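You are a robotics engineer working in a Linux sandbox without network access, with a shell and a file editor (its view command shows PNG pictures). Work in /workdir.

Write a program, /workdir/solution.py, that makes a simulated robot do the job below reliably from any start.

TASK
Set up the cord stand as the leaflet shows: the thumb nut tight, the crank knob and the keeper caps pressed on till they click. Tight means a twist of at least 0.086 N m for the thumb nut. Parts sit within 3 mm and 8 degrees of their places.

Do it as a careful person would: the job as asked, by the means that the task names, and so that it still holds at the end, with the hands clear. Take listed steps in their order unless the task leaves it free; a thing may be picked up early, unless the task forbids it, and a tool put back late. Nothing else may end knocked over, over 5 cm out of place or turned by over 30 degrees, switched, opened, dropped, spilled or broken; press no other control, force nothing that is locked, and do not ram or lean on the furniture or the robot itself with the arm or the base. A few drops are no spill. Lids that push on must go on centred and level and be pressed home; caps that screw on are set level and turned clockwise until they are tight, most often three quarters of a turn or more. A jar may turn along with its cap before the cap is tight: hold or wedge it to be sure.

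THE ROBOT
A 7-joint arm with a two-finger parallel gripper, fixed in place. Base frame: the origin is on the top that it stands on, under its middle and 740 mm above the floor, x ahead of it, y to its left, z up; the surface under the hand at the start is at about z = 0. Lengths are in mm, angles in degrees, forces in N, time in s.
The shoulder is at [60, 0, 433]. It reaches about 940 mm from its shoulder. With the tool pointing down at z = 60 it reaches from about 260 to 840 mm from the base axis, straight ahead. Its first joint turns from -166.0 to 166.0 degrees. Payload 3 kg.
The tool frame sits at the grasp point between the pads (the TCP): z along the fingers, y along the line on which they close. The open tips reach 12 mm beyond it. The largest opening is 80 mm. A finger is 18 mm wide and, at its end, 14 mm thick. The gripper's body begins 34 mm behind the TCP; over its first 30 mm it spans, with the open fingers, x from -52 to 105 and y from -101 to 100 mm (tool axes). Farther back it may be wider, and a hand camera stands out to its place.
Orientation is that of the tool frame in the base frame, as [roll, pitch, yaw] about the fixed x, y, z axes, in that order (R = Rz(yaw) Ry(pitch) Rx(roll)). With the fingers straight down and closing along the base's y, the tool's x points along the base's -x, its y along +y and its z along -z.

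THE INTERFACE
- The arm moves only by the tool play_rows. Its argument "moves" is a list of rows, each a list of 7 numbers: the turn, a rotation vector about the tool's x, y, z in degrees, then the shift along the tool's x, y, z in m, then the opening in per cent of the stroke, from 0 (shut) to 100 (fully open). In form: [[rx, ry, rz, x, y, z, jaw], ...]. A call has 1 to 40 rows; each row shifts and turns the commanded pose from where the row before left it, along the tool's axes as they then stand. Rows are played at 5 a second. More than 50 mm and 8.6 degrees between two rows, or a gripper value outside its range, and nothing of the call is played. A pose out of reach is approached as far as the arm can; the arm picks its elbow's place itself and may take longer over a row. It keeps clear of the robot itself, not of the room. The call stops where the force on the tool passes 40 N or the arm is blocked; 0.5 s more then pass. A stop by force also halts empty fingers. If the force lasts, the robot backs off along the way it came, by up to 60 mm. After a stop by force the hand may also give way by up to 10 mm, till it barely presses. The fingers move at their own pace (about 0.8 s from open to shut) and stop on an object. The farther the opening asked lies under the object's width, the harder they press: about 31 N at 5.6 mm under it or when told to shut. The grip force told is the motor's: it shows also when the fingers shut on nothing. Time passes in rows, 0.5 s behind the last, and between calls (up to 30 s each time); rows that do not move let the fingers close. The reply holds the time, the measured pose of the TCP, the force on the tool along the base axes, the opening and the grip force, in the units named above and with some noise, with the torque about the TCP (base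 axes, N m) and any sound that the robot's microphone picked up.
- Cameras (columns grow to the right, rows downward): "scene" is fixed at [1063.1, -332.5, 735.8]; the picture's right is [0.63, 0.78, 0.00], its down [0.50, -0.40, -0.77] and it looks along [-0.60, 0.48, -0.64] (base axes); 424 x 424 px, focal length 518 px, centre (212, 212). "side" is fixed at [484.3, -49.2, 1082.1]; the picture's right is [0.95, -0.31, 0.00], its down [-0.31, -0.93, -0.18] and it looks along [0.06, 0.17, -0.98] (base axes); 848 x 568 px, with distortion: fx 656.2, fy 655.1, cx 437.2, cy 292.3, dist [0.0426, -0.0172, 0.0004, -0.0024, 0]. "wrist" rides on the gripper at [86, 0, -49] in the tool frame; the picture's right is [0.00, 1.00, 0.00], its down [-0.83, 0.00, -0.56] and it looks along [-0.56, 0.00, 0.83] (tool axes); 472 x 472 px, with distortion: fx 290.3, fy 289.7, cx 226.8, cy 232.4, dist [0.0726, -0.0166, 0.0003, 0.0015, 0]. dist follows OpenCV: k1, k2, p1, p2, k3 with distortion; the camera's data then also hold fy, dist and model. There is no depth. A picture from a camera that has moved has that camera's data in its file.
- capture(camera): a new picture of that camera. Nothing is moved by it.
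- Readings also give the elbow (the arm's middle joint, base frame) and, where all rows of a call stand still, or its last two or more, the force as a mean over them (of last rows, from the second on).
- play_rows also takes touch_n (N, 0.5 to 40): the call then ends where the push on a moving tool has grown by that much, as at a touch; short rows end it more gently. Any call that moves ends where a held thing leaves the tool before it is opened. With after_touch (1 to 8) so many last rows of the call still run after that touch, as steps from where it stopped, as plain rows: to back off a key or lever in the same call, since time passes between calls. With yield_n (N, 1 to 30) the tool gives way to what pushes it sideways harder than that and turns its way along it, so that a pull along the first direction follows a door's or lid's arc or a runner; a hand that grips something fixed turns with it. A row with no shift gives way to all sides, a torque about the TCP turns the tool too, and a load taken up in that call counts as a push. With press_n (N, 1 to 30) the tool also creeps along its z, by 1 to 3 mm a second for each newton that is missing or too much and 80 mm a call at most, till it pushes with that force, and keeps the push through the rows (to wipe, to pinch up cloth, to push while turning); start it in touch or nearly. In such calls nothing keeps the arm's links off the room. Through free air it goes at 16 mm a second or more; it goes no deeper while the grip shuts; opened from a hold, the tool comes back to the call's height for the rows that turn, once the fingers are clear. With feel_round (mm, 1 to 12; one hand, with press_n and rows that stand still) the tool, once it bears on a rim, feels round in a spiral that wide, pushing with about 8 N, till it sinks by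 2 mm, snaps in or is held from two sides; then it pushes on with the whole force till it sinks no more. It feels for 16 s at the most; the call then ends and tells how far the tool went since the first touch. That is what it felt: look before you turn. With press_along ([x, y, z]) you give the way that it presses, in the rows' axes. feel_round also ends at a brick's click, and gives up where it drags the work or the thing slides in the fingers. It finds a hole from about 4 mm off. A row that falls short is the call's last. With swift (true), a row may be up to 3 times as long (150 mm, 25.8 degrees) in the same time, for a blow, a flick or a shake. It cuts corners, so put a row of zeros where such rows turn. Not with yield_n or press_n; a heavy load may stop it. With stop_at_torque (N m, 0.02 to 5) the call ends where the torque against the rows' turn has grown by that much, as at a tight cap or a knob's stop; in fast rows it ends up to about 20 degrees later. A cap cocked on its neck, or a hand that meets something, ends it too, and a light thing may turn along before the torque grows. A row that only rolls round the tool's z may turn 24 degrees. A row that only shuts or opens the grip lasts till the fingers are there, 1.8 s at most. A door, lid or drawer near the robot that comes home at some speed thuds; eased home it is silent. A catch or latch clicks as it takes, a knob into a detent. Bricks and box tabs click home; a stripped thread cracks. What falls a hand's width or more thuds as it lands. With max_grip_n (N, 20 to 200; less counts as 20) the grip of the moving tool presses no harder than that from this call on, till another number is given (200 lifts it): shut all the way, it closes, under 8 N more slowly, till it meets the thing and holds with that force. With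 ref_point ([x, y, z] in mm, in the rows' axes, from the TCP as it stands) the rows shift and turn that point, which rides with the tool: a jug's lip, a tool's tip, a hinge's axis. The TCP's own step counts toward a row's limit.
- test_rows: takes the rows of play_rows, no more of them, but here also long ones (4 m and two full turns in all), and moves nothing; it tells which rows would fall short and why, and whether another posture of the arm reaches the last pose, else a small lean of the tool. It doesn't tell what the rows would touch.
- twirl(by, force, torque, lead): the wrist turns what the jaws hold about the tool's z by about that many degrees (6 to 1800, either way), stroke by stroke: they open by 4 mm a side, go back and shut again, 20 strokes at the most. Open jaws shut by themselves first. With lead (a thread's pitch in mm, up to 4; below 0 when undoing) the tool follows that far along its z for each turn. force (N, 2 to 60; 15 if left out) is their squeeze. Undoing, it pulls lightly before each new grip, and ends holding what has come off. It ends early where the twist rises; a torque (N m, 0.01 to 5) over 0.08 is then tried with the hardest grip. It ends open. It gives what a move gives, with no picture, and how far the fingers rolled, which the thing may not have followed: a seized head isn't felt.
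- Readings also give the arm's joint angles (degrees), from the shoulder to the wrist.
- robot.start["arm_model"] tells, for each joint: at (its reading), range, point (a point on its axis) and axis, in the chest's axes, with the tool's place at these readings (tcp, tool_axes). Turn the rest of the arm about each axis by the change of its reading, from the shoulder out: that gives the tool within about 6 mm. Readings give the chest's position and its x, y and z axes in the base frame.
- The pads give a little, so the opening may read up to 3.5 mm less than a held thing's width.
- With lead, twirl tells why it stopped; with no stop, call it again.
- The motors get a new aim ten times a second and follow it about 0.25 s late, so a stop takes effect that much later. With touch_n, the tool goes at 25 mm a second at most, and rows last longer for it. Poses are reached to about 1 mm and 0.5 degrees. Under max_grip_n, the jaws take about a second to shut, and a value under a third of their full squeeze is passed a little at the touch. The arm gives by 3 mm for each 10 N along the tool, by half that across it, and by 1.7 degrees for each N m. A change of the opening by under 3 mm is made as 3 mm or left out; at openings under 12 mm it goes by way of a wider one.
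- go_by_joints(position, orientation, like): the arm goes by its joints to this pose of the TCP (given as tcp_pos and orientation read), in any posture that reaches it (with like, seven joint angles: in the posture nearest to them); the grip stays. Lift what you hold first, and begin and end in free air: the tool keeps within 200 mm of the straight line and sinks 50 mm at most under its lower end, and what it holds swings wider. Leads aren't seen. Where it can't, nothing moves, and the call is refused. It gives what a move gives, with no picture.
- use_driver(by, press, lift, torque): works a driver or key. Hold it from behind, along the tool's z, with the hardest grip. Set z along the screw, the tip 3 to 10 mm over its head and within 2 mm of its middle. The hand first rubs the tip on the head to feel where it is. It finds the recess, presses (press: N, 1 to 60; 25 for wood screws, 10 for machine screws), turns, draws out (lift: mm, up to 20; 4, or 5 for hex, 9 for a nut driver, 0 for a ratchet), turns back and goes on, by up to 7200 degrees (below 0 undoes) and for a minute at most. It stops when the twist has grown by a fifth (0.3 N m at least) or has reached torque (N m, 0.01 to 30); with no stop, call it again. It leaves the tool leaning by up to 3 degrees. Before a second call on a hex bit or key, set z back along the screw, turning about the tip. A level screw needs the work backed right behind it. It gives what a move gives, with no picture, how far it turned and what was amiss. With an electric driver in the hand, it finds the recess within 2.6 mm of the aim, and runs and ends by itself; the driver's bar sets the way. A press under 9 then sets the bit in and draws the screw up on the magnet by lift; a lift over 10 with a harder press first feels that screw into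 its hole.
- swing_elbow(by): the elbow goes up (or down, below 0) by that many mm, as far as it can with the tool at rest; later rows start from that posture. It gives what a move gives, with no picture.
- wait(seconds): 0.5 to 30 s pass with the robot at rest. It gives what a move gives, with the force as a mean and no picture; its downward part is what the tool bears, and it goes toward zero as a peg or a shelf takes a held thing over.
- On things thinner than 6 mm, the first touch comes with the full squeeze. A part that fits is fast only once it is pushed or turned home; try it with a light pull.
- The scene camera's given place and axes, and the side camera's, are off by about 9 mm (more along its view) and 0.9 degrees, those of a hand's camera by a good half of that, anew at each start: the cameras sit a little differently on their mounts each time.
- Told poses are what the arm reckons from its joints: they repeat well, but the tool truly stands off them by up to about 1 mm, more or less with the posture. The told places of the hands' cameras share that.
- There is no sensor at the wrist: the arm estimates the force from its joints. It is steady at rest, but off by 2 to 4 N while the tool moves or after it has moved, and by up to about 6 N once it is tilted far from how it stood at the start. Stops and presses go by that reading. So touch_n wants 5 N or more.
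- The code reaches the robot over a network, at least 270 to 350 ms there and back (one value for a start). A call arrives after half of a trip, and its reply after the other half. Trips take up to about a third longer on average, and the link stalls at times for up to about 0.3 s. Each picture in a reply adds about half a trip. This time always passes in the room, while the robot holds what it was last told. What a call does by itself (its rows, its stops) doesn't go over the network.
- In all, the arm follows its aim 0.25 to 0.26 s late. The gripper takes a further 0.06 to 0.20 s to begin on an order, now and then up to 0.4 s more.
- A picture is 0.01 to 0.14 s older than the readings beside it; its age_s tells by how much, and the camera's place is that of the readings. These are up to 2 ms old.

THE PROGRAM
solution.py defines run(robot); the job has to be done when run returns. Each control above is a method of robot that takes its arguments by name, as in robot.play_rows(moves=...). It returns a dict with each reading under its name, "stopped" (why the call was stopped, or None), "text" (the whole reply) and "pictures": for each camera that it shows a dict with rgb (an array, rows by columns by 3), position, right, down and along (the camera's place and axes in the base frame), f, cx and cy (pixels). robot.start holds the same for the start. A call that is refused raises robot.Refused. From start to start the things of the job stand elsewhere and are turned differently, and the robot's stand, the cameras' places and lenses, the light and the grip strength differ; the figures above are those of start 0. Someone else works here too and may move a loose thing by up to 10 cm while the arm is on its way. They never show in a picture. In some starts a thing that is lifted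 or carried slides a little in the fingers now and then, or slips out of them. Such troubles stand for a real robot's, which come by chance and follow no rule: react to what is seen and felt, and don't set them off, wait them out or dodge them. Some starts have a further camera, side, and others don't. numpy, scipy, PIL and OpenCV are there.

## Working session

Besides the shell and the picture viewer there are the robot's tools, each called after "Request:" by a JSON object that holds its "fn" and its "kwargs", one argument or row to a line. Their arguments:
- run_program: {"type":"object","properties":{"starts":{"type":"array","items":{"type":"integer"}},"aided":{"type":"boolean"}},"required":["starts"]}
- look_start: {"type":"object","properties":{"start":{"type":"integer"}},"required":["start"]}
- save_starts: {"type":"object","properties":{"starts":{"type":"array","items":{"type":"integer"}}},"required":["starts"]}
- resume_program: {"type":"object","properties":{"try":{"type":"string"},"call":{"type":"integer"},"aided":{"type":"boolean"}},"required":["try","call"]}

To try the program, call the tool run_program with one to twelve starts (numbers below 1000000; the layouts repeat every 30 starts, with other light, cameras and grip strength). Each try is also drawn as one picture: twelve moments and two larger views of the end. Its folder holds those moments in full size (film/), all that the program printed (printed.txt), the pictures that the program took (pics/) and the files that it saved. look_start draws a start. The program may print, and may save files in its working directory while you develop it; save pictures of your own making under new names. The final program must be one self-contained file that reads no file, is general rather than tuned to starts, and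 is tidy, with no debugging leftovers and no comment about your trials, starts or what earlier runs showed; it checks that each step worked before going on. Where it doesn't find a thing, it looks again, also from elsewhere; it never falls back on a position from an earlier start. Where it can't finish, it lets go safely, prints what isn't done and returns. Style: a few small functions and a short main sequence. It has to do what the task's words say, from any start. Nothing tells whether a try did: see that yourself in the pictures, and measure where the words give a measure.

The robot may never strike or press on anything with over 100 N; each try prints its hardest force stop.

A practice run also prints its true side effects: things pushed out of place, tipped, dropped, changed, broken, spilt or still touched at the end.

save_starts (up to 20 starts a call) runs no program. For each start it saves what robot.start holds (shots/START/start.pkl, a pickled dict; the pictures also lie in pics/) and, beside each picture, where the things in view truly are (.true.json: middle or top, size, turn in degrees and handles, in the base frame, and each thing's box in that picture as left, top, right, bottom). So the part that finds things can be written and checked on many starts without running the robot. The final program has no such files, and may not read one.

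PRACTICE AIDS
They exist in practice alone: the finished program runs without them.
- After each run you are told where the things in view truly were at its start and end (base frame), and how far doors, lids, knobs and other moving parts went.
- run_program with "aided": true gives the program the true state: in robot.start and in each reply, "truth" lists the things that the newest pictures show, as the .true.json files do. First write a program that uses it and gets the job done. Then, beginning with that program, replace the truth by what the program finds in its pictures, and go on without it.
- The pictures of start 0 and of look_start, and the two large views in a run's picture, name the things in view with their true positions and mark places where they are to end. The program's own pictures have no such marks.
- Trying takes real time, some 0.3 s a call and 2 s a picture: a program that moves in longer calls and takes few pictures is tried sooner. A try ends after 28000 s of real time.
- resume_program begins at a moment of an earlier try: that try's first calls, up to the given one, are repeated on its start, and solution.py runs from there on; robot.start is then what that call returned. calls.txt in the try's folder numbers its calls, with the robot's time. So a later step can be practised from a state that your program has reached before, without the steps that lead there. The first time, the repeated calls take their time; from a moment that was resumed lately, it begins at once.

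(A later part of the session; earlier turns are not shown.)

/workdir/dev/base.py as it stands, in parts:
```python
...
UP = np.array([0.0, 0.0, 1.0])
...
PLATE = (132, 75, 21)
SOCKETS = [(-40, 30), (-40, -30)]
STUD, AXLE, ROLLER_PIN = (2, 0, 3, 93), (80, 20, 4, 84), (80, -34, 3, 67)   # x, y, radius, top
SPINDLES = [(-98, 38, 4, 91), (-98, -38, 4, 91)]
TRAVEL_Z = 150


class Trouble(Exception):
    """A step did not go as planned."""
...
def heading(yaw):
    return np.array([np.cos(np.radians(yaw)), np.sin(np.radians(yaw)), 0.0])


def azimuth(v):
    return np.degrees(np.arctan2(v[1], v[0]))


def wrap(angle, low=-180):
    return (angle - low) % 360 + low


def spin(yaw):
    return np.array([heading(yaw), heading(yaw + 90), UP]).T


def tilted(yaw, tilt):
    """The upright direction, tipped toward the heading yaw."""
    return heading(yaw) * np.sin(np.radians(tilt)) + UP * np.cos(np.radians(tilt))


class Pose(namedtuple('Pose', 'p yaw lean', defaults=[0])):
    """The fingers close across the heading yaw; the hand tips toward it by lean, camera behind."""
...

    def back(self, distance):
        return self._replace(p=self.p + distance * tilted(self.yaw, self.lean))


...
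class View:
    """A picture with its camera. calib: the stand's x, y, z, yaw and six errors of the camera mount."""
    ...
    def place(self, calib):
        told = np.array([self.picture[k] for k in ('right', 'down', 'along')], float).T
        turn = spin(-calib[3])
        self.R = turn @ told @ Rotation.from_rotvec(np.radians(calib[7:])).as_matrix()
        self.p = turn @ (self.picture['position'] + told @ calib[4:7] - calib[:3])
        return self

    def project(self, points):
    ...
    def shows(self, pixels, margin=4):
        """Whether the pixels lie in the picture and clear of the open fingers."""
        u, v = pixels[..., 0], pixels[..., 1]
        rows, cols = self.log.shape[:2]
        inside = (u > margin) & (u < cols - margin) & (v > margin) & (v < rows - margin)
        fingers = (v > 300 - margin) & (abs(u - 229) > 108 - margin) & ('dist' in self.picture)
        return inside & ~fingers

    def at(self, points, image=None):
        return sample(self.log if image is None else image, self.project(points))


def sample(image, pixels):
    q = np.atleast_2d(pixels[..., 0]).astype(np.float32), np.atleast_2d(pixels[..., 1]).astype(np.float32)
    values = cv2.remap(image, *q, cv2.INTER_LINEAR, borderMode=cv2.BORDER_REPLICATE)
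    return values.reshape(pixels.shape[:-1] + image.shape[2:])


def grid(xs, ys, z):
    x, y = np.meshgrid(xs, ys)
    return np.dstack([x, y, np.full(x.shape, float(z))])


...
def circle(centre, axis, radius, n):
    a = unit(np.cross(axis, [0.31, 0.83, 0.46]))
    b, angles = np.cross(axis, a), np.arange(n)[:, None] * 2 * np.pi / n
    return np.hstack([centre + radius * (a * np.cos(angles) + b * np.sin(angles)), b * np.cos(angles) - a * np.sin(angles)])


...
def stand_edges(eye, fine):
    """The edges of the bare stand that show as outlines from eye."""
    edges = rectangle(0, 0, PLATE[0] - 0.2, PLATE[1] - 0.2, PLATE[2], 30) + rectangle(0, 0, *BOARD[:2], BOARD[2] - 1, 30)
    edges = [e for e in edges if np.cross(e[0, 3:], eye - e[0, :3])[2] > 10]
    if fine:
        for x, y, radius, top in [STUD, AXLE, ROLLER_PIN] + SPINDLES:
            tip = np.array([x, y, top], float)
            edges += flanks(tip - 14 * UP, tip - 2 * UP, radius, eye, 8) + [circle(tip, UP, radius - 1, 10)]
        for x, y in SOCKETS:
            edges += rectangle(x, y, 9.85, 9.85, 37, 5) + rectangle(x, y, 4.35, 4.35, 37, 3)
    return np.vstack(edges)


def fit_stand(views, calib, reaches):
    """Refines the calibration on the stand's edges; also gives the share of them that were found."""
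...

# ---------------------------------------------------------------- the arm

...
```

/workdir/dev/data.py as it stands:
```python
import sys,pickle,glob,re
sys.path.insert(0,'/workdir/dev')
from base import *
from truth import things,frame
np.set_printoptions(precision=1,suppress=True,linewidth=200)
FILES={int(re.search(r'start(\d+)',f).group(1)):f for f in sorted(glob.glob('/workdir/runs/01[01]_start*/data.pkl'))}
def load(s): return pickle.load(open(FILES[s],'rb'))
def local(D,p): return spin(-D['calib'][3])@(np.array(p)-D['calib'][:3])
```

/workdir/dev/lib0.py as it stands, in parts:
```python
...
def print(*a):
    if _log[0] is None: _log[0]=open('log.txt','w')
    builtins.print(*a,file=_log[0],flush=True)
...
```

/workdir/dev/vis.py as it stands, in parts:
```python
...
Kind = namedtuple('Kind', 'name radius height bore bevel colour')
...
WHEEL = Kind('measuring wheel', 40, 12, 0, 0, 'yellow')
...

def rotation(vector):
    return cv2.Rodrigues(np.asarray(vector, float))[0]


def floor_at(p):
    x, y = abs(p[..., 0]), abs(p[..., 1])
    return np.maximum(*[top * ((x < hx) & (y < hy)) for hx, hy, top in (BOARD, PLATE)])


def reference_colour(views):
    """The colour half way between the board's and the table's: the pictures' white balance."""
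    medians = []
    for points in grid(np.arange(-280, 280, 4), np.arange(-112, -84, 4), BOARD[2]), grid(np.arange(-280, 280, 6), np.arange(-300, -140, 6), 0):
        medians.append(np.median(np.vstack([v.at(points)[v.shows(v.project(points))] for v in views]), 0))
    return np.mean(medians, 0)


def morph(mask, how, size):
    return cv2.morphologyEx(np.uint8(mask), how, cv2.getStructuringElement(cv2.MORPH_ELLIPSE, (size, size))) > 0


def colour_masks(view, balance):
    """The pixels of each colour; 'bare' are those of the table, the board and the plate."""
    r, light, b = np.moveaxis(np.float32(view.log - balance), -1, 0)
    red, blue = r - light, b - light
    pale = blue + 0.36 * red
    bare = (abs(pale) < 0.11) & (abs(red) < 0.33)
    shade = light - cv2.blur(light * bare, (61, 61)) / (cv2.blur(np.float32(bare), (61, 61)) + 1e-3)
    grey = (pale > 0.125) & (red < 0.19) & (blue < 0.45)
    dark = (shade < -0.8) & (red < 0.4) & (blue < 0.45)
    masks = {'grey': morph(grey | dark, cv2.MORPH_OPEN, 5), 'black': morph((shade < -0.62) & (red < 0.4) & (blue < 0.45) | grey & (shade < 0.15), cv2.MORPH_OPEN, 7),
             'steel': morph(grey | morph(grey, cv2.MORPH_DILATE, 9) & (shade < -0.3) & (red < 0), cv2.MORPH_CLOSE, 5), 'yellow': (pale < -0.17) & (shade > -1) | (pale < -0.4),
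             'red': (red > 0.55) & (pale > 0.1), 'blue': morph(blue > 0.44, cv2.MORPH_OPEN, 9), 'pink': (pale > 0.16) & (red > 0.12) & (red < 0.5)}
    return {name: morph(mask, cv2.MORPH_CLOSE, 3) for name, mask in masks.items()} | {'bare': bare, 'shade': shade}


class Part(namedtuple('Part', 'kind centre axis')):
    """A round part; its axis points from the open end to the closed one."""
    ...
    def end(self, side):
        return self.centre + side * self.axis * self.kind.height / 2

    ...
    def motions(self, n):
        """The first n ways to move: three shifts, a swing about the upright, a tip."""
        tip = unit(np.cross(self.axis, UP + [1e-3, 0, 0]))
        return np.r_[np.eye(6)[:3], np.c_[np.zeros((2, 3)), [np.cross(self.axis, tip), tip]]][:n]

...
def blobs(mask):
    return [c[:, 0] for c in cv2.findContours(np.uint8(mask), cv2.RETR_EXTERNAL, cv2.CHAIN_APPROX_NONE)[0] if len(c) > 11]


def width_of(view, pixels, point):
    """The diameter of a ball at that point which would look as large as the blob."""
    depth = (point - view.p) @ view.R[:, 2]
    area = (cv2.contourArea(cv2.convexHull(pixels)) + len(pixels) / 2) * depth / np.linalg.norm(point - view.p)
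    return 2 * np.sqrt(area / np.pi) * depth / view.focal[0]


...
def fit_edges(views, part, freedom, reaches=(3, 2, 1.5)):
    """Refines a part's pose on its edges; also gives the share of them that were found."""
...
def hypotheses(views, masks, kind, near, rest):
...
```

```bash
cd /workdir && cat runs/012_start3/log.txt | cut -c1-1500
```

```text
{'at': [3.44, -16.57, 0.96, 154.91, 0.43, 41.57, 4.15], 'range': [[-164.0, 164.0], [-99.0, 99.0], [-164.0, 164.0], [6.0, 174.0], [-164.0, 164.0], [-33.0, 179.0], [-209.0, 119.0]], 'point': [[60.0, 0.0, 0.0], [60.0, 0.0, 0.0], [-30.0, -5.4, 302.9], [48.9, 0.7, 326.4], [364.9, 23.7, 94.4], [364.9, 23.7, 94.4], [452.9, 29.9, -12.5]], 'axis': [[0.0, 0.0, 1.0], [-0.06, 0.9982, 0.0], [-0.2847, -0.0171, 0.9585], [-0.076, 0.9971, -0.0048], [0.6631, 0.047, -0.7471], [-0.0703, 0.9975, 0.0003], [0.0017, 0.0004, -1.0]], 'slides': [False, False, False, False, False, False, False], 'tcp': [453.0, 30.0, -112.5], 'tool_axes': [[-1.0, 0.002, -0.0017], [0.002, 1.0, 0.0004], [0.0017, 0.0004, -1.0]]}
   #1 play_rows 27  t=6 [460.2, 0.5, 200.7] F [0.5, 0.0, 2.4] gap 80.0 J [13, 4, -13, 156, 3, 20, -182] 
(400, 0, 200, 180) elbow [166.0, 7.1, 741.9]
   #2 swing_elbow 0 {'by': 400} t=7 [460.1, 0.5, 200.5] F [0.4, -0.1, 2.3] gap 80.0 J [13, 4, -13, 156, 3, 20, -182] ['out of reach, approached as far as the arm can: row 1']
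   elbow [166.0, 7.1, 741.9] [-179.9, 0.2, -0.1]
   #3 play_rows 40  t=16 [351.5, -97.6, 199.9] F [-0.4, -0.1, 1.0] gap 80.0 J [-10, -8, -10, 173, -5, 15, 84] 
   #4 play_rows 4  t=18 [341.8, -102.3, 200.5] F [2.4, -0.9, 0.8] gap 80.0 J [-11, -9, -11, 174, -7, 15, 105] 
(300, -20, 200, -100) elbow [89.1, -21.1, 757.9]
   #5 swing_elbow 0 {'by': 400} t=19 [341.9, -102.3, 200.6] F [2.5, -0.9, 0.7] gap 80.0 J [-11, -9, -11, 174, -7, 15, 105] ['out of reach, approached as far as the arm can: row 1']
   elbow [89.1, -21.1, 757.9] [179.9, 0.1, 60.0]
   #6 play_rows 20  t=24 [749.6, 122.0, 200.4] F [-0.2, -0.4, 0.9] gap 80.0 J [1, 43, 11, 90, -11, 48, 6] 
(700, 10, 200, 0) elbow [335.9, 20.0, 606.9]
   #7 swing_elbow 0 {'by': 400} t=25 [749.5, 121.8, 200.6] F [-0.2, -0.6, 1.1] gap 80.0 J [1, 43, 11, 90, -10, 47, 6] ['out of reach, approached as far as the arm can: row 1']
   elbow [336.1, 19.0, 607.0] [-179.9, 0.1, -170.0]
   #8 play_rows 16  t=29 [276.3, -124.4, 200.1] F [1.0, -1.0, 0.8] gap 80.0 J [-26, -9, -4, 169, -1, 40, 1] 
(250, -30, 200, 0, 20) elbow [85.0, -19.0, 758.3]
   #9 swing_elbow 0 {'by': 400} t=30 [276.7, -124.4, 200.1] F [0.9, -1.2, 0.6] gap 80.0 J [-26, -9, -4, 169, -1, 40, 1] ['out of reach, approached as far as the arm can: row 1']
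   elbow [85.0, -19.0, 758.3] [179.9, -20.4, 149.9]
   #10 play_rows 26  t=34 [261.3, -115.9, 200.2] F [-0.1, -0.6, 1.4] gap 80.0 J [-76, -98, 102, 174, 90, 94, -104] ['out of reach, approached as far as the arm can: row 11 (row 11: joint 2, 4 at its end (1 is at the shoulder); short by 3.0 mm and 7.0 degrees)']
the arm was stopped on its way
(200, -30, 200, 170) elbow [61.8, 321.0, 375.2]
   #11 swing_elbow 0 {'by': 400} t=36 [261.3, -115.7, 200.3] F [0.0, -1.3, 1.2] gap 80.0 J [-77, -90, 100, 174, 87, 86, -104] ['out of reach, approached as far as the arm can: row 1']
   elbow [69.9, 326.0, 420.9] [179.1, -12.7, -146.2]
   #12 play_rows 11  t=39 [560.4, 0.0, 200.6] F [-1.2, -1.7, 0.4] gap 80.0 J [-89, -83, 106, 128, 48, 52, -104] 
(500, 0, 200, 90, 45) elbow [134.8, 317.0, 450.9]
   #13 swing_elbow 0 {'by': 400} t=42 [559.9, -0.2, 200.8] F [-0.6, -1.8, 1.1] gap 80.0 J [-141, -25, 152, 129, -45, 50, -41] ['out of reach, approached as far as the arm can: row 1']
   elbow [241.0, 97.1, 687.0] [180.0, -45.0, -90.2]
   #14 play_rows 12  t=45 [560.2, 0.1, 200.8] F [0.3, -1.5, -0.7] gap 80.0 J [-164, -22, 155, 130, 59, 54, -144] 
(500, 0, 200, 90, -35) elbow [251.1, 19.0, 697.0]
   #15 swing_elbow 0 {'by': 400} t=46 [560.0, 0.0, 200.7] F [0.4, -1.5, -0.6] gap 80.0 J [-164, -22, 155, 130, 59, 54, -144] ['out of reach, approached as far as the arm can: row 1']
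   elbow [251.1, 19.0, 697.0] [-179.7, 35.1, -89.8]
--- joints
   #16 go_by_joints 0 {'position': [460.0, 0.0, 200.0], 'orientation': [180.0, 0.0, -1.2722218725854067e-14], 'like': [0, 20, 0, 130, 0, 40, -180]} t=51 [459.6, -0.2, 200.1] F [0.0, -0.3, 1.2] gap 80.0 J [-10, 4, 9, 156, -2, 19, -179] 
(400, 0, 200, 180) [460.   0. 200.] [165.8, -4.9, 742.0] [-180.0, 0.0, 0.2]
   #17 go_by_joints 0 {'position': [341.9077862357725, -102.60604299770061, 200.0], 'orientation': [180.0, 0.0, 60.00000000000002], 'like': [-20, 20, 0, 130, 0, 40, 100]} t=58 [341.9, -102.6, 199.9] F [1.3, -0.4, 0.5] gap 80.0 J [-51, -10, 38, 173, 23, 16, 84] 
(300, -20, 200, -100) [ 341.9 -102.6  200. ] [106.1, 25.1, 755.0] [-180.0, 0.0, 60.2]
   #18 go_by_joints 0 {'position': [749.3654271085456, 121.55372436685123, 200.0], 'orientation': [-180.0, 0.0, -170.0], 'like': [10, 20, 0, 130, 0, 40, 0]} t=62 [749.1, 121.2, 199.5] F [0.2, -0.4, 0.5] gap 80.0 J [10, 43, 0, 90, 0, 47, -1] 
(700, 10, 200, 0) [749.4 121.6 200. ] [331.2, 48.0, 609.0] [179.8, -0.1, -169.7]
   #19 go_by_joints 0 {'position': [276.5063509461097, -124.99999999999999, 200.0], 'orientation': [180.0, -19.99999999999999, 149.99999999999997], 'like': [-30, 20, 0, 130, 0, 40, 0]} t=65 [276.2, -125.0, 200.1] F [0.7, 0.0, 1.2] gap 80.0 J [-64, -11, 38, 169, 12, 40, -8] 
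(250, -30, 200, 0, 20) [ 276.5 -125.   200. ] [107.0, 21.0, 756.0] [-179.9, -20.0, 149.9]
(200, -30, 200, 170) refused it found no way there; nothing moved
   #20 go_by_joints 0 {'position': [560.0, 0.0, 200.0], 'orientation': [-180.0, -44.99999999999999, -90.0], 'like': [0, 20, 0, 130, 0, 40, -90]} t=69 [560.5, 0.0, 199.9] F [0.1, 0.5, 2.0] gap 80.0 J [29, 24, -17, 128, -49, 52, -38] 
(500, 0, 200, 90, 45) [560.   0. 200.] [247.0, 75.0, 690.2] [-179.8, -45.0, -90.1]
   #21 go_by_joints 0 {'position': [560.0, 0.0, 200.0], 'orientation': [-180.0, 35.000000000000014, -90.0], 'like': [0, 20, 0, 130, 0, 40, -90]} t=72 [559.7, -0.1, 199.7] F [-0.1, -1.1, -0.7] gap 80.0 J [-36, 22, 28, 132, 39, 41, -132] 
(500, 0, 200, 90, -35) [560.   0. 200.] [234.9, -79.0, 698.0] [-179.9, 35.0, -89.7]
   #22 go_by_joints 0 {'position': [880.0, 0.0, 200.0], 'orientation': [180.0, -29.999999999999993, -1.2722218725854067e-14], 'like': [0, 20, 0, 130, 0, 40, -180]} t=75 [880.4, -0.3, 199.7] F [-0.9, -1.3, 1.4] gap 80.0 J [-3, 56, 4, 78, -7, 17, -176] 
(820, 0, 200, 180, 30) [880.   0. 200.] [367.9, -11.9, 542.2] [-179.9, -29.6, 0.0]
   #23 go_by_joints 0 {'position': [220.0, 0.0, 200.0], 'orientation': [180.0, -29.999999999999993, 180.0], 'like': [0, 20, 0, 130, 0, 40, 0]} t=79 [219.3, -0.4, 199.9] F [0.6, -0.8, 0.6] gap 80.0 J [-59, -52, 85, 174, 56, 74, -40] 
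(160, 0, 200, 0, 30) [220.   0. 200.] [3.0, 252.1, 633.1] [-179.8, -29.8, 179.9]
   #24 go_by_joints 0 {'position': [660.0, 0.0, 200.0], 'orientation': [180.0, 35.000000000000014, 180.0], 'like': [0, 20, 0, 130, 0, 40, 0]} t=83 [660.1, -0.1, 199.4] F [0.9, 0.7, 1.2] gap 80.0 J [0, 30, 0, 135, 1, -20, -1] 
(600, 0, 200, 0, -35) [660.   0. 200.] [288.1, 0.1, 666.9] [-179.9, 34.9, 180.0]
   #25 go_by_joints 0 {'position': [460.0, 0.0, 200.0], 'orientation': [180.0, 35.000000000000014, 180.0], 'like': [0, 20, 0, 130, 0, 40, 0]} t=87 [460.1, 0.0, 199.8] F [-0.8, -0.6, 0.1] gap 80.0 J [107, 71, -75, 161, 134, 51, -73] 
(400, 0, 200, 0, -35) [460.   0. 200.] [48.0, 316.1, 515.9] [179.8, 34.7, 179.9]
```

```bash
cd /workdir/dev && sed -i "s/'steel': morph(grey | morph(grey, cv2.MORPH_DILATE, 9) & (shade < -0.3) & (red < 0), cv2.MORPH_CLOSE, 5)/'steel': morph(grey, cv2.MORPH_CLOSE, 5)/" vis.py && grep -c "'steel': morph(grey, cv2" vis.py && cat > t_sight.py <<'EOF'
from data import *
from vis import *
import collections
ST=collections.defaultdict(list)
for s in sorted(FILES):
    D=load(s); V=[View(p,D['calib']) for p in D['cal']+D['survey']]
    bal=reference_colour(V); V+=[View(p,D['calib']) for t,pics,_ in D['close'] for p in pics]
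    T=[(t['name'].split()[-1],local(D,t['centre'])) for t in D['truth'] if t['name'].split()[-1] in('cap','roller','spring','disc')]
    for v in V:
        m=colour_masks(v,bal); mask=m['grey']|m['steel']
        B=[b for b in blobs(mask) if v.shows(b,1).all()]
        for k,p in T:
            d=np.linalg.norm(p-v.p); uv=v.project(p)
            if d>400 or not v.shows(uv,25) or (p-v.p)[2]/d>-0.55: continue
            c=[b for b in B if np.linalg.norm(b.mean(0)-uv)*d/290<9]
            if not c: ST[k+' miss'].append((d,0,0,0,0)); continue
            b=max(c,key=len); ins=cv2.fillConvexPoly(np.zeros(mask.shape,np.uint8),cv2.convexHull(b),1)>0
            L=(v.log-bal)[...,1][ins]; S=m['shade'][ins]
            ST[k].append((width_of(v,b,p),np.median(S),np.percentile(S,85),np.median(L),np.percentile(L,85)))
np.set_printoptions(precision=2)
for k,x in sorted(ST.items()):
    print(k,len(x))
    for j,n in enumerate(('width','shade50','shade85','L50','L85')[:1 if 'miss' in k else 5]): print('    ',n,np.percentile(np.array(x)[:,j],[0,2,16,50,84,98,100]))
EOF
time python3 t_sight.py
```

```text
1
cap 264
     width [19.46 19.81 20.77 21.49 22.49 23.77 25.  ]
     shade50 [-1.34 -1.23 -1.09 -0.91 -0.78 -0.47 -0.19]
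     shade85 [-0.98 -0.92 -0.84 -0.73 -0.44 -0.08  0.34]
     L50 [-1.69 -1.54 -1.34 -1.22 -1.07 -0.75 -0.24]
     L85 [-1.36 -1.3  -1.15 -1.03 -0.71 -0.21  0.05]
cap miss 5
     width [137.01 138.62 149.94 176.36 243.78 322.44 333.68]
disc 168
     width [23.57 24.24 25.92 29.85 32.4  35.64 37.69]
     shade50 [-0.27 -0.09  0.05  0.22  0.34  0.46  0.58]
     shade85 [-0.17  0.03  0.28  0.43  0.64  0.91  1.04]
     L50 [-0.51 -0.42 -0.3  -0.15 -0.01  0.15  0.33]
     L85 [-0.36 -0.26 -0.09  0.04  0.27  0.59  0.72]
disc miss 60
     width [130.75 137.29 165.32 197.31 312.71 376.7  380.72]
roller 74
     width [24.38 25.45 26.08 26.66 27.26 28.31 28.8 ]
     shade50 [-1.01 -0.85 -0.33 -0.12 -0.03  0.08  0.15]
     shade85 [-0.14 -0.13 -0.07  0.01  0.11  0.21  0.25]
     L50 [-1.29 -1.18 -0.65 -0.38 -0.25 -0.13 -0.11]
     L85 [-0.99 -0.78 -0.36 -0.24 -0.16 -0.08 -0.06]
roller miss 1
     width [262.55 262.55 262.55 262.55 262.55 262.55 262.55]
spring 86
     width [ 7.95  9.76 11.84 14.68 15.77 16.57 16.97]
     shade50 [-0.38 -0.29 -0.21 -0.09  0.01  0.1   0.13]
     shade85 [-0.03  0.01  0.07  0.14  0.25  0.34  0.38]
     L50 [-0.65 -0.61 -0.47 -0.29 -0.14  0.03  0.06]
     L85 [-0.51 -0.31 -0.21 -0.05  0.09  0.26  0.29]
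real	0m10.124s
user	0m9.490s
sys	0m0.686s
```

```bash
cd /workdir/dev && cat > /tmp/w.py <<'EOF'
import sys; sys.path.insert(0,'/workdir/dev')
from data import *
from vis import *
ims=[]
for s in sorted(FILES)[:12]:
    D=load(s)
    for t,pics,tt in D['close']:
        if t['name'].endswith('wheel'):
            c=local(D,t['centre'])
            for p in pics:
                v=View(p,D['calib']); uv=v.project(c)
                im=cv2.resize(cv2.getRectSubPix(p['rgb'],(150,150),tuple(map(float,uv))),None,fx=1.6,fy=1.6,interpolation=cv2.INTER_CUBIC)
                a=t['yaw']-D['calib'][3]
                for z in (21,39):
                    q=(v.project(np.r_[c[:2],z]+30*heading(a))-uv)*1.6+119.5
                    cv2.circle(im,tuple(q.round().astype(int)),1,(255,0,255),-1)
                ims.append(im)
cv2.imwrite('/tmp/a.png',np.vstack([np.hstack(ims[i:i+6]) for i in range(0,24,6)])[...,::-1])
EOF
python3 /tmp/w.py
```

```text
(no output)
```

View /tmp/a.png

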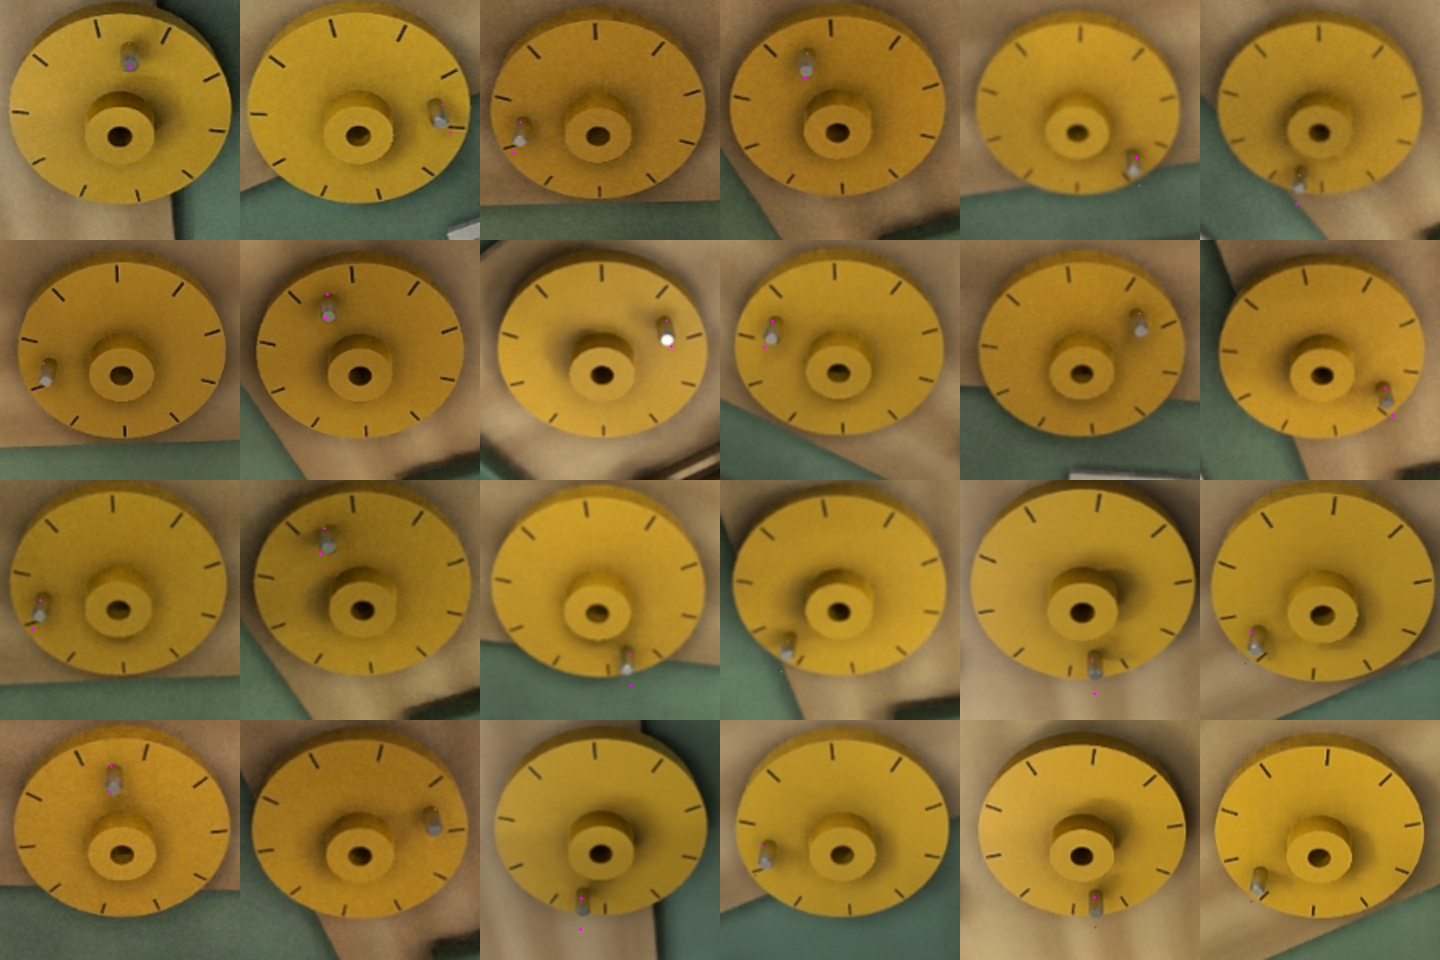

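```bash
cd /workdir/dev && cat > /tmp/w.py <<'EOF'
import sys; sys.path.insert(0,'/workdir/dev')
from data import *
from vis import *
ims=[]
for s in sorted(FILES):
    D=load(s); V=[View(p,D['calib']) for p in D['cal']+D['survey']]
    D['calib'],_=fit_stand(V,D['calib']*[1,1,0,1,1,1,1,1,1,1],(4,2,1.5)); bal=reference_colour(V)
    for t,pics,tt in D['close']:
        if t['name'].endswith('wheel'):
            c=local(D,t['centre'])-6*UP; W=[View(p,D['calib']) for p in pics]; M=[colour_masks(v,bal) for v in W]
            w=hypotheses(W,M,WHEEL,c,9)[0][5]; w=w._replace(axis=UP)
            I=[cv2.GaussianBlur(np.float32(v.log[...,2]),(0,0),1.5) for v in W]
            best=(-9,)
            for z in np.arange(8,20,.5):
              for r in np.arange(25,32,.5):
                A=np.arange(0,360,.5); P=w.end(1)+z*UP+r*np.array([heading(a) for a in A])
                sc=sum(v.at(P,i) for v,i in zip(W,I)); 
                best=max(best,(sc.max(),z,r,A[sc.argmax()]))
            pin=Part(Kind('pin',3,1,0,0,''),w.end(1)+best[1]*UP+best[2]*heading(best[3]),UP)
            out=[]
            for rad in (2.5,3):
                p2,q=fit_edges(W,pin._replace(kind=Kind('pin',rad,.1,0,0,'')),pin.motions(3)); d=p2.centre-w.end(1)
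                out.append(f'r{np.hypot(*d[:2]):.1f} z{d[2]:.1f} a{wrap(azimuth(d)-t["yaw"]+D["calib"][3]):.1f} q{q:.2f}')
            print(s,w.centre-c,best[1:3],out)
    G=grid(np.arange(-700,700,4),np.arange(-500,500,4),0); cnt=0; seen=0
    for v in V:
        r,g,b=np.moveaxis(np.float32(v.log-bal),-1,0); red,blue=r-g,b-g
        green=np.float32((abs(blue+.36*red)<.11)&(red<-.08))
        px=v.project(G); ok=v.shows(px)&(np.linalg.norm(G-v.p,axis=2)<750); cnt=cnt+sample(green,px)*ok; seen=seen+ok
    clear=(cnt>=1)|(floor_at(G)>0)
    cl=morph(~morph(clear,cv2.MORPH_OPEN,3),cv2.MORPH_OPEN,23)
    im=np.dstack([cl*255,np.minimum(cnt*60,255),(seen==0)*255]).astype(np.uint8)[::-1].copy()
    for t in D['truth']:
        p=local(D,t['centre']); cv2.circle(im,(int((p[0]+700)/4),int((500-p[1])/4)),2,(255,255,255),-1)
    p=local(D,[0,0,0]); cv2.circle(im,(int((p[0]+700)/4),int((500-p[1])/4)),5,(255,255,0),-1); cv2.putText(im,str(s),(2,14),0,.5,(255,255,255),1)
    ims.append(im)
ims+=[ims[0]*0]*2
cv2.imwrite('/tmp/a.png',np.vstack([np.hstack(ims[i:i+4]) for i in range(0,16,4)])[...,::-1])
EOF
python3 /tmp/w.py
```

```text
0 [ 0.5 -0.4 -0.2] (np.float64(11.5), np.float64(28.0)) ['r28.7 z11.2 a-1.5 q0.65', 'r29.3 z11.5 a-0.3 q0.59']
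3 [ 0.7  1.2 -2.3] (np.float64(12.5), np.float64(28.0)) ['r28.5 z12.5 a-0.3 q0.61', 'r28.6 z11.5 a-0.3 q0.45']
5 [ 0.3 -0.4 -0.5] (np.float64(12.0), np.float64(27.5)) ['r27.9 z11.6 a0.1 q0.96', 'r29.1 z10.1 a-1.1 q0.47']
7 [-0.6  0.5 -0.4] (np.float64(12.0), np.float64(28.0)) ['r28.1 z11.2 a0.9 q0.51', 'r28.3 z10.3 a0.3 q0.45']
9 [ 0.7 -0.6 -0.3] (np.float64(12.0), np.float64(28.0)) ['r27.4 z12.1 a-0.3 q0.55', 'r26.7 z12.0 a-0.1 q0.38']
10 [-0.9 -0.5 -0.8] (np.float64(13.0), np.float64(28.0)) ['r27.9 z11.7 a-0.8 q0.75', 'r28.2 z9.9 a-2.7 q0.48']
11 [ 0.4 -1.  -1.9] (np.float64(12.5), np.float64(28.0)) ['r28.3 z11.8 a-0.2 q0.64', 'r28.9 z11.6 a-0.4 q0.46']
12 [ 0.6 -0.1 -0.4] (np.float64(12.0), np.float64(28.0)) ['r28.1 z11.5 a-0.5 q0.86', 'r29.3 z10.4 a0.0 q0.48']
17 [-0.4  0.9 -1.3] (np.float64(11.5), np.float64(28.0)) ['r27.6 z11.8 a0.2 q0.93', 'r27.5 z11.6 a1.2 q0.60']
18 [-0.9  0.3 -1.7] (np.float64(12.0), np.float64(28.5)) ['r28.1 z11.9 a0.0 q0.54', 'r27.6 z10.3 a-0.9 q0.43']
19 [-0.6  0.2 -0.7] (np.float64(19.5), np.float64(27.0)) ['r27.1 z17.0 a-8.0 q0.58', 'r27.7 z16.8 a-8.8 q0.41']
23 [ 1.   0.8 -0.6] (np.float64(19.5), np.float64(31.5)) ['r31.4 z18.3 a-11.9 q0.16', 'r31.2 z19.1 a-10.1 q0.11']
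27 [ 1.6 -0.5 -1.3] (np.float64(19.5), np.float64(31.5)) ['r30.9 z18.4 a-11.3 q0.19', 'r31.1 z18.9 a-10.7 q0.14']
29 [-0.3  1.  -0.9] (np.float64(12.0), np.float64(28.0)) ['r28.8 z12.1 a0.6 q0.52', 'r29.0 z11.9 a-0.4 q0.56']
```

View /tmp/a.png

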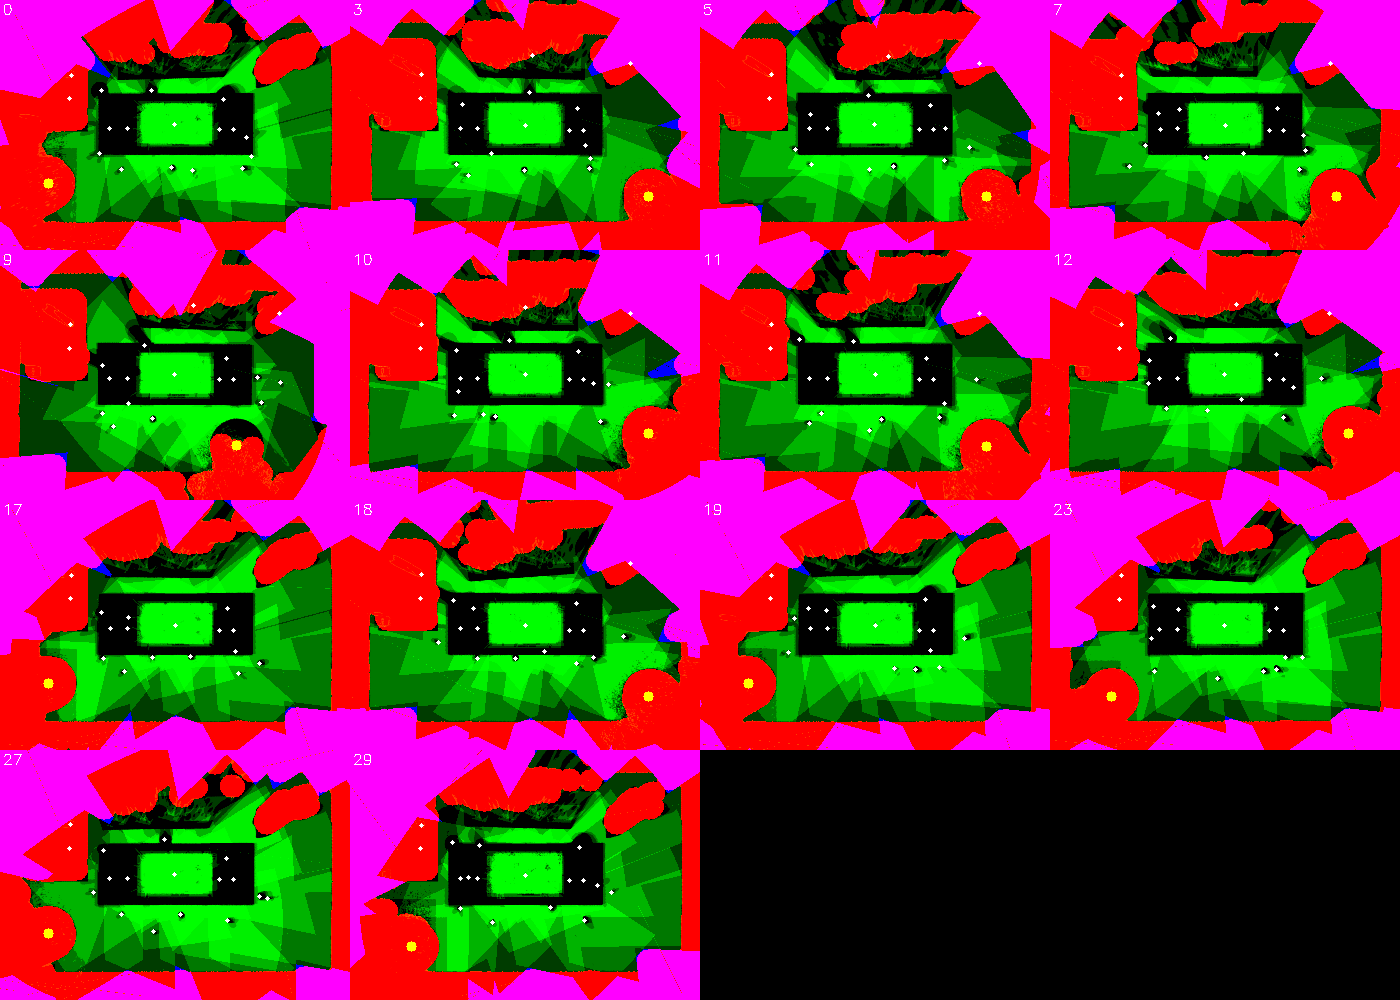

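```bash
cd /workdir/dev && cp base.py base_old.py && cp vis.py vis_old.py && python3 - <<'EOF'
s=open('base.py').read()
head=s[:s.index('# ---------------------------------------------------------------- the arm')]
head=head.replace('''SOCKETS = [(-40, 30), (-40, -30)]
STUD, AXLE, ROLLER_PIN = (2, 0, 3, 93), (80, 20, 4, 84), (80, -34, 3, 67)   # x, y, radius, top
SPINDLES = [(-98, 38, 4, 91), (-98, -38, 4, 91)]
TRAVEL_Z = 150
''','''
# What stands on the plate and the board, as upright cylinders.
Post = namedtuple('Post', 'x y radius top')
STUD, AXLE, ROLLER_PIN = Post(2, 0, 3, 93), Post(80, 20, 4, 84), Post(80, -34, 3, 67)
SPINDLES = [Post(-98, 38, 4, 91), Post(-98, -38, 4, 91)]
SOCKETS = [Post(-40, 30, 14, 37), Post(-40, -30, 14, 37)]
PEDESTALS = [post._replace(radius=11, top=49) for post in (STUD, AXLE, ROLLER_PIN)]
EYE_HOLDERS = [Post(-260, -15, 14, 19), Post(-190, -15, 14, 19)]
DISC_RAILS = [Post(178, -20, 15, 16), Post(233, -20, 15, 16)]
''')
head=head.replace("for x, y in SOCKETS:","for x, y, _, _ in SOCKETS:")
head=head.replace('''def tilted(yaw, tilt):''','''def rotation(vector):
    return cv2.Rodrigues(np.asarray(vector, float))[0]


def tilted(yaw, tilt):''')
head=head.replace('''    def back(self, distance):
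        return self._replace(p=self.p + distance * tilted(self.yaw, self.lean))
''','''    def raised(self, distance):
        return self._replace(p=self.p + distance * UP)
''')
head=head.replace("Rotation.from_rotvec(np.radians(calib[7:])).as_matrix()","rotation(np.radians(calib[7:]))")
open('base.py','w').write(head.rstrip()+'\n')
EOF
cat > arm.py <<'EOF'
from base import *

# ---------------------------------------------------------------- the arm

CAMERA, SIGHT = np.array([86, 0, -49]), np.array([-0.56, 0, 0.83])   # in the tool frame
LEANS = range(-35, 51, 5)   # the hand's body stays off the table at these
JOINT_RESERVE = np.array([[4, 4, 4, 39, 55, 4, 6], [-4, -4, -4, -2, -55, -4, -6]])


def hand_points(opening):
    """Points on the outside of the fingers, the gripper's body, the camera and the wrist."""
    def box(xs, ys, zs):
        return np.stack(np.meshgrid(xs, np.r_[ys, -np.array(ys)], zs), -1).reshape(-1, 3)
    across = np.arange(3, 105, 6.5)
    return np.vstack([box(np.linspace(-9, 9, 5), opening / 2 + np.array([0, 7, 14]), [12, 6, 0, -6]),
                      box([-11, 0, 11], opening / 2 + np.array([0, 8, 16, 24]), [-14, -24]),
                      box(np.linspace(-32, 32, 11), across, [-34]), box([-32, 32], across, [-50, -70, -90]),
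                      box(np.linspace(-53, 106, 25), across[:8], [-44]), box([-53, 106], across[:8], [-60, -75, -90]),
                      box([-60, 0, 60], [20, 60], [-130, -170, -210, -250])])


def viewpoint(target, yaw, lean, height):
    """The pose with the fingers at this height from which the wrist camera looks straight at the target."""
    R = Pose(target, yaw, lean).R
    eye, sight = R @ CAMERA, R @ SIGHT
    return Pose(target - eye + sight * (height + eye[2] - target[2]) / sight[2], yaw, lean)


class Arm:
    """Moves the hand in the stand's frame and keeps track of the commanded pose."""

    def __init__(self, robot):
        self.robot, self.reply = robot, robot.start
        self.opening, self.travel_height = 80, 170
        self.set_calib(np.zeros(10))

    def set_calib(self, calib):
        self.calib, self.turn = np.array(calib, float), spin(calib[3])
        self.pivot = ([60, 0, 0] - self.calib[:3]) @ self.turn
        self.pose = self.measured()

    def measured(self):
        R = self.turn.T @ Rotation.from_euler('xyz', self.reply['orientation'], degrees=True).as_matrix()
        yaw = azimuth(R[:, 1]) - 90
        lean = np.degrees(np.arctan2(-R[:, 2] @ heading(yaw), -R[2, 2]))
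        return Pose((self.reply['tcp_pos'] - self.calib[:3]) @ self.turn, yaw, lean)

    def joints(self, pose):
        """Joint angles for the pose, with the elbow as high as can be and a reserve at each end, or None."""
        model = self.robot.start['arm_model']
        chain = list(zip(np.array(model['point']), np.radians(model['axis']), model['at']))
        now = model['tcp'] + 200 * np.vstack([np.zeros(3), model['tool_axes']])
        goal = (pose.p + 200 * np.vstack([np.zeros(3), pose.R.T])) @ self.turn.T + self.calib[:3] - self.reply['chest position']

        def misses(angles):
            points = now
            for (point, axis, at), angle in zip(chain[::-1], angles[::-1]):
                points = (points - point) @ rotation(axis * (angle - at)).T + point
            return np.r_[(points - goal).ravel(), angles[2] / 100]
        bearing = azimuth(pose.p - self.pivot)
        low, high = np.array(model['range']).T + JOINT_RESERVE
        guess = [wrap(bearing + self.calib[3]), 20, 5, 130, 0, 40, wrap(bearing - pose.yaw, -225)]
        fit = least_squares(misses, np.clip(guess, low + 1, high - 1), bounds=(low, high), max_nfev=30, ftol=1e-3)
        return fit.x if np.linalg.norm(fit.fun[:-1]) < 2 else None

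    def way_up(self, pose):
        """The poses from this one to the travel height. Near the robot they lead outward."""
        rise = max(self.travel_height - pose.p[2], 0)
        outward = heading(azimuth(pose.p - self.pivot))
        tops = [pose._replace(p=pose.p + rise * UP + shift * outward) for shift in range(0, 200, 40)]
        angles = (self.joints(top) for top in tops)
        top = next((top for top, q in zip(tops, angles) if q is not None and abs(q[2]) < 20), tops[0])
        return [pose.raised(min(rise, 20)), top]

    def strain(self, pose):
        """What it costs the arm to get to the pose: a swung elbow, a wound or bent wrist."""
        angles = [self.joints(pose)]
        if angles[0] is not None:
            angles += [self.joints(step) for step in self.way_up(pose)]
        if any(q is None for q in angles):
            return np.inf
        return max(max(abs(q[2]) - 15, 0) / 2 + max(abs(q[6] + 45) - 110, 0) / 8 + max(-q[5] - 10, 0) / 4 for q in angles)

    def rows(self, poses, step):
        rows, last = [], self.pose
        for pose in poses:
            turn = Rotation.from_matrix(last.R.T @ pose.R).as_rotvec()
            n = int(np.ceil(max(np.linalg.norm(pose.p - last.p) / step, np.degrees(np.linalg.norm(turn)) / 8)))
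            for i in range(n):
                shift = (pose.p - last.p) @ last.R @ rotation(turn * i / n) / n
                rows.append([*np.degrees(turn / n).tolist(), *(shift / 1000).tolist(), self.opening / 0.8])
            last = pose
        return rows

    def play(self, rows, **options):
        self.reply = self.robot.play_rows(moves=rows, **options)
        return not self.reply['stopped'] and 'out of reach' not in self.reply['text']

    def move(self, *poses, step=30, **options):
        """Moves straight through the poses; tells whether it got to the last one."""
        rows = self.rows(poses, step)
        done = all(self.play(rows[first:first + 40], **options) for first in range(0, len(rows), 40))
        self.pose = poses[-1] if done else self.measured()
        return done

    def travel(self, goal):
        """Goes up, across at the travel height and down to the goal."""
        self.move(*self.way_up(self.pose))
        hover, top = self.way_up(goal)
        angles = self.joints(top)
        if angles is None or self.measured().p[2] < self.travel_height - 20:
            raise Trouble('the arm found no way')
        turns = Rotation.from_matrix(self.turn @ top.R).as_euler('xyz', degrees=True)
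        try:
            self.reply = self.robot.go_by_joints(position=(self.turn @ top.p + self.calib[:3]).tolist(),
                                                 orientation=turns.tolist(), like=angles.tolist())
        except self.robot.Refused:
            raise Trouble('the arm found no way') from None
        self.pose = self.measured() if self.reply['stopped'] else top
        if self.reply['stopped'] or not self.move(hover, goal):
            raise Trouble('the arm was stopped on its way')

    def grip(self, opening):
        self.opening = min(opening, 80)
        self.play([[0, 0, 0, 0, 0, 0, self.opening / 0.8]])
        return self.reply['finger_gap']

    def press(self, force, **options):
        self.play([[0, 0, 0, 0, 0, 0, self.opening / 0.8]] * 10, press_n=force, **options)
        self.pose = self.measured()

    def look(self):
        return View(self.robot.capture(camera='wrist')['pictures']['wrist'], self.calib)
EOF
cat > /tmp/t.py <<'EOF'
import sys,pickle,time; sys.path.insert(0,'/workdir/dev')
from arm import *
np.set_printoptions(precision=0,suppress=True,linewidth=200)
class R: start=pickle.load(open('/workdir/shots/3/start.pkl','rb'))
arm=Arm(R)
def P(r,b,z,rel,lean=0): return Pose(r*heading(b)+z*UP,b+rel,lean)
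for a in [(460,0,200,180),(360,-20,200,-100),(300,10,85,0),(300,10,85,90),(270,10,14,0),(240,0,14,0),(200,0,14,0,30),(182,0,15,0,40),(182,0,15,180,-35),(820,0,14,0),(840,0,14,0),(887,0,15,180,25),(887,0,15,0,-25),(560,0,15,90,50),(560,0,15,90,-35),(560,0,15,0,-35),(560,0,15,180,50),(560,0,15,220)]:
    t=time.time(); q=arm.joints(P(*a)); t1=time.time()-t; print(a,q,round(arm.strain(P(*a)),1),arm.way_up(P(*a))[1].p,f'{t1:.3f} {time.time()-t:.2f}')
EOF
python3 /tmp/t.py; grep -n "0.75 \*" -r lib0.py | head; grep -h "play_rows" ../runs/009_start25/printed.txt | head -5
```

```text
(460, 0, 200, 180) [   0.    4.    0.  156.   -0.   19. -180.] 3.1 [460.   0. 200.] 0.024 0.14
(360, -20, 200, -100) [-63. -10.  48. 172.  28.  17.  78.] 18.1 [ 375. -139.  200.] 0.035 0.24
(300, 10, 85, 0) [-11.  31.  30. 172.  39. -24. -31.] 15.6 [374.  69. 170.] 0.026 0.26
(300, 10, 85, 90) [ 36.  31. -30. 172. -39. -24. -54.] 15.6 [374.  69. 170.] 0.023 0.33
(270, 10, 14, 0) None inf [383.  74. 170.] 0.020 0.17
(240, 0, 14, 0) None inf [400.  -0. 170.] 0.015 0.16
(200, 0, 14, 0, 30) [ -0.  41.  -0. 166.  -3.   3.   2.] 0.0 [280.  -0. 170.] 0.037 0.29
(182, 0, 15, 0, 40) [ -1.  42.   0. 163.  -2.  15.   1.] 0.0 [222.  -0. 170.] 0.039 0.25
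(182, 0, 15, 180, -35) [  -2.   42.   -1.  166.   -9.    8. -174.] 3.1 [262.  -0. 170.] 0.035 0.20
(820, 0, 14, 0) [-0. 80. -0. 50. -0. 50. -0.] 0.0 [820.   0. 170.] 0.023 0.14
(840, 0, 14, 0) None inf [840.   0. 170.] 0.020 0.06
(887, 0, 15, 180, 25) None inf [887.   0. 170.] 0.020 0.06
(887, 0, 15, 0, -25) [ 0. 88. -0. 45. -0. 22.  0.] 0.0 [887.   0. 170.] 0.026 0.14
(560, 0, 15, 90, 50) [ 15.  53.  -2. 112. -64.  53. -19.] 0.0 [560.   0. 170.] 0.036 0.22
(560, 0, 15, 90, -35) [ -23.   50.   16.  119.   49.   30. -149.] 1.9 [560.   0. 170.] 0.040 0.21
(560, 0, 15, 0, -35) None inf [600.  -0. 170.] 0.017 0.08
(560, 0, 15, 180, 50) None inf [560.   0. 170.] 0.021 0.13
(560, 0, 15, 220) [  -8.   46.    4.  126.  -23.    8. -202.] 11.2 [560.   0. 170.] 0.042 0.30
```

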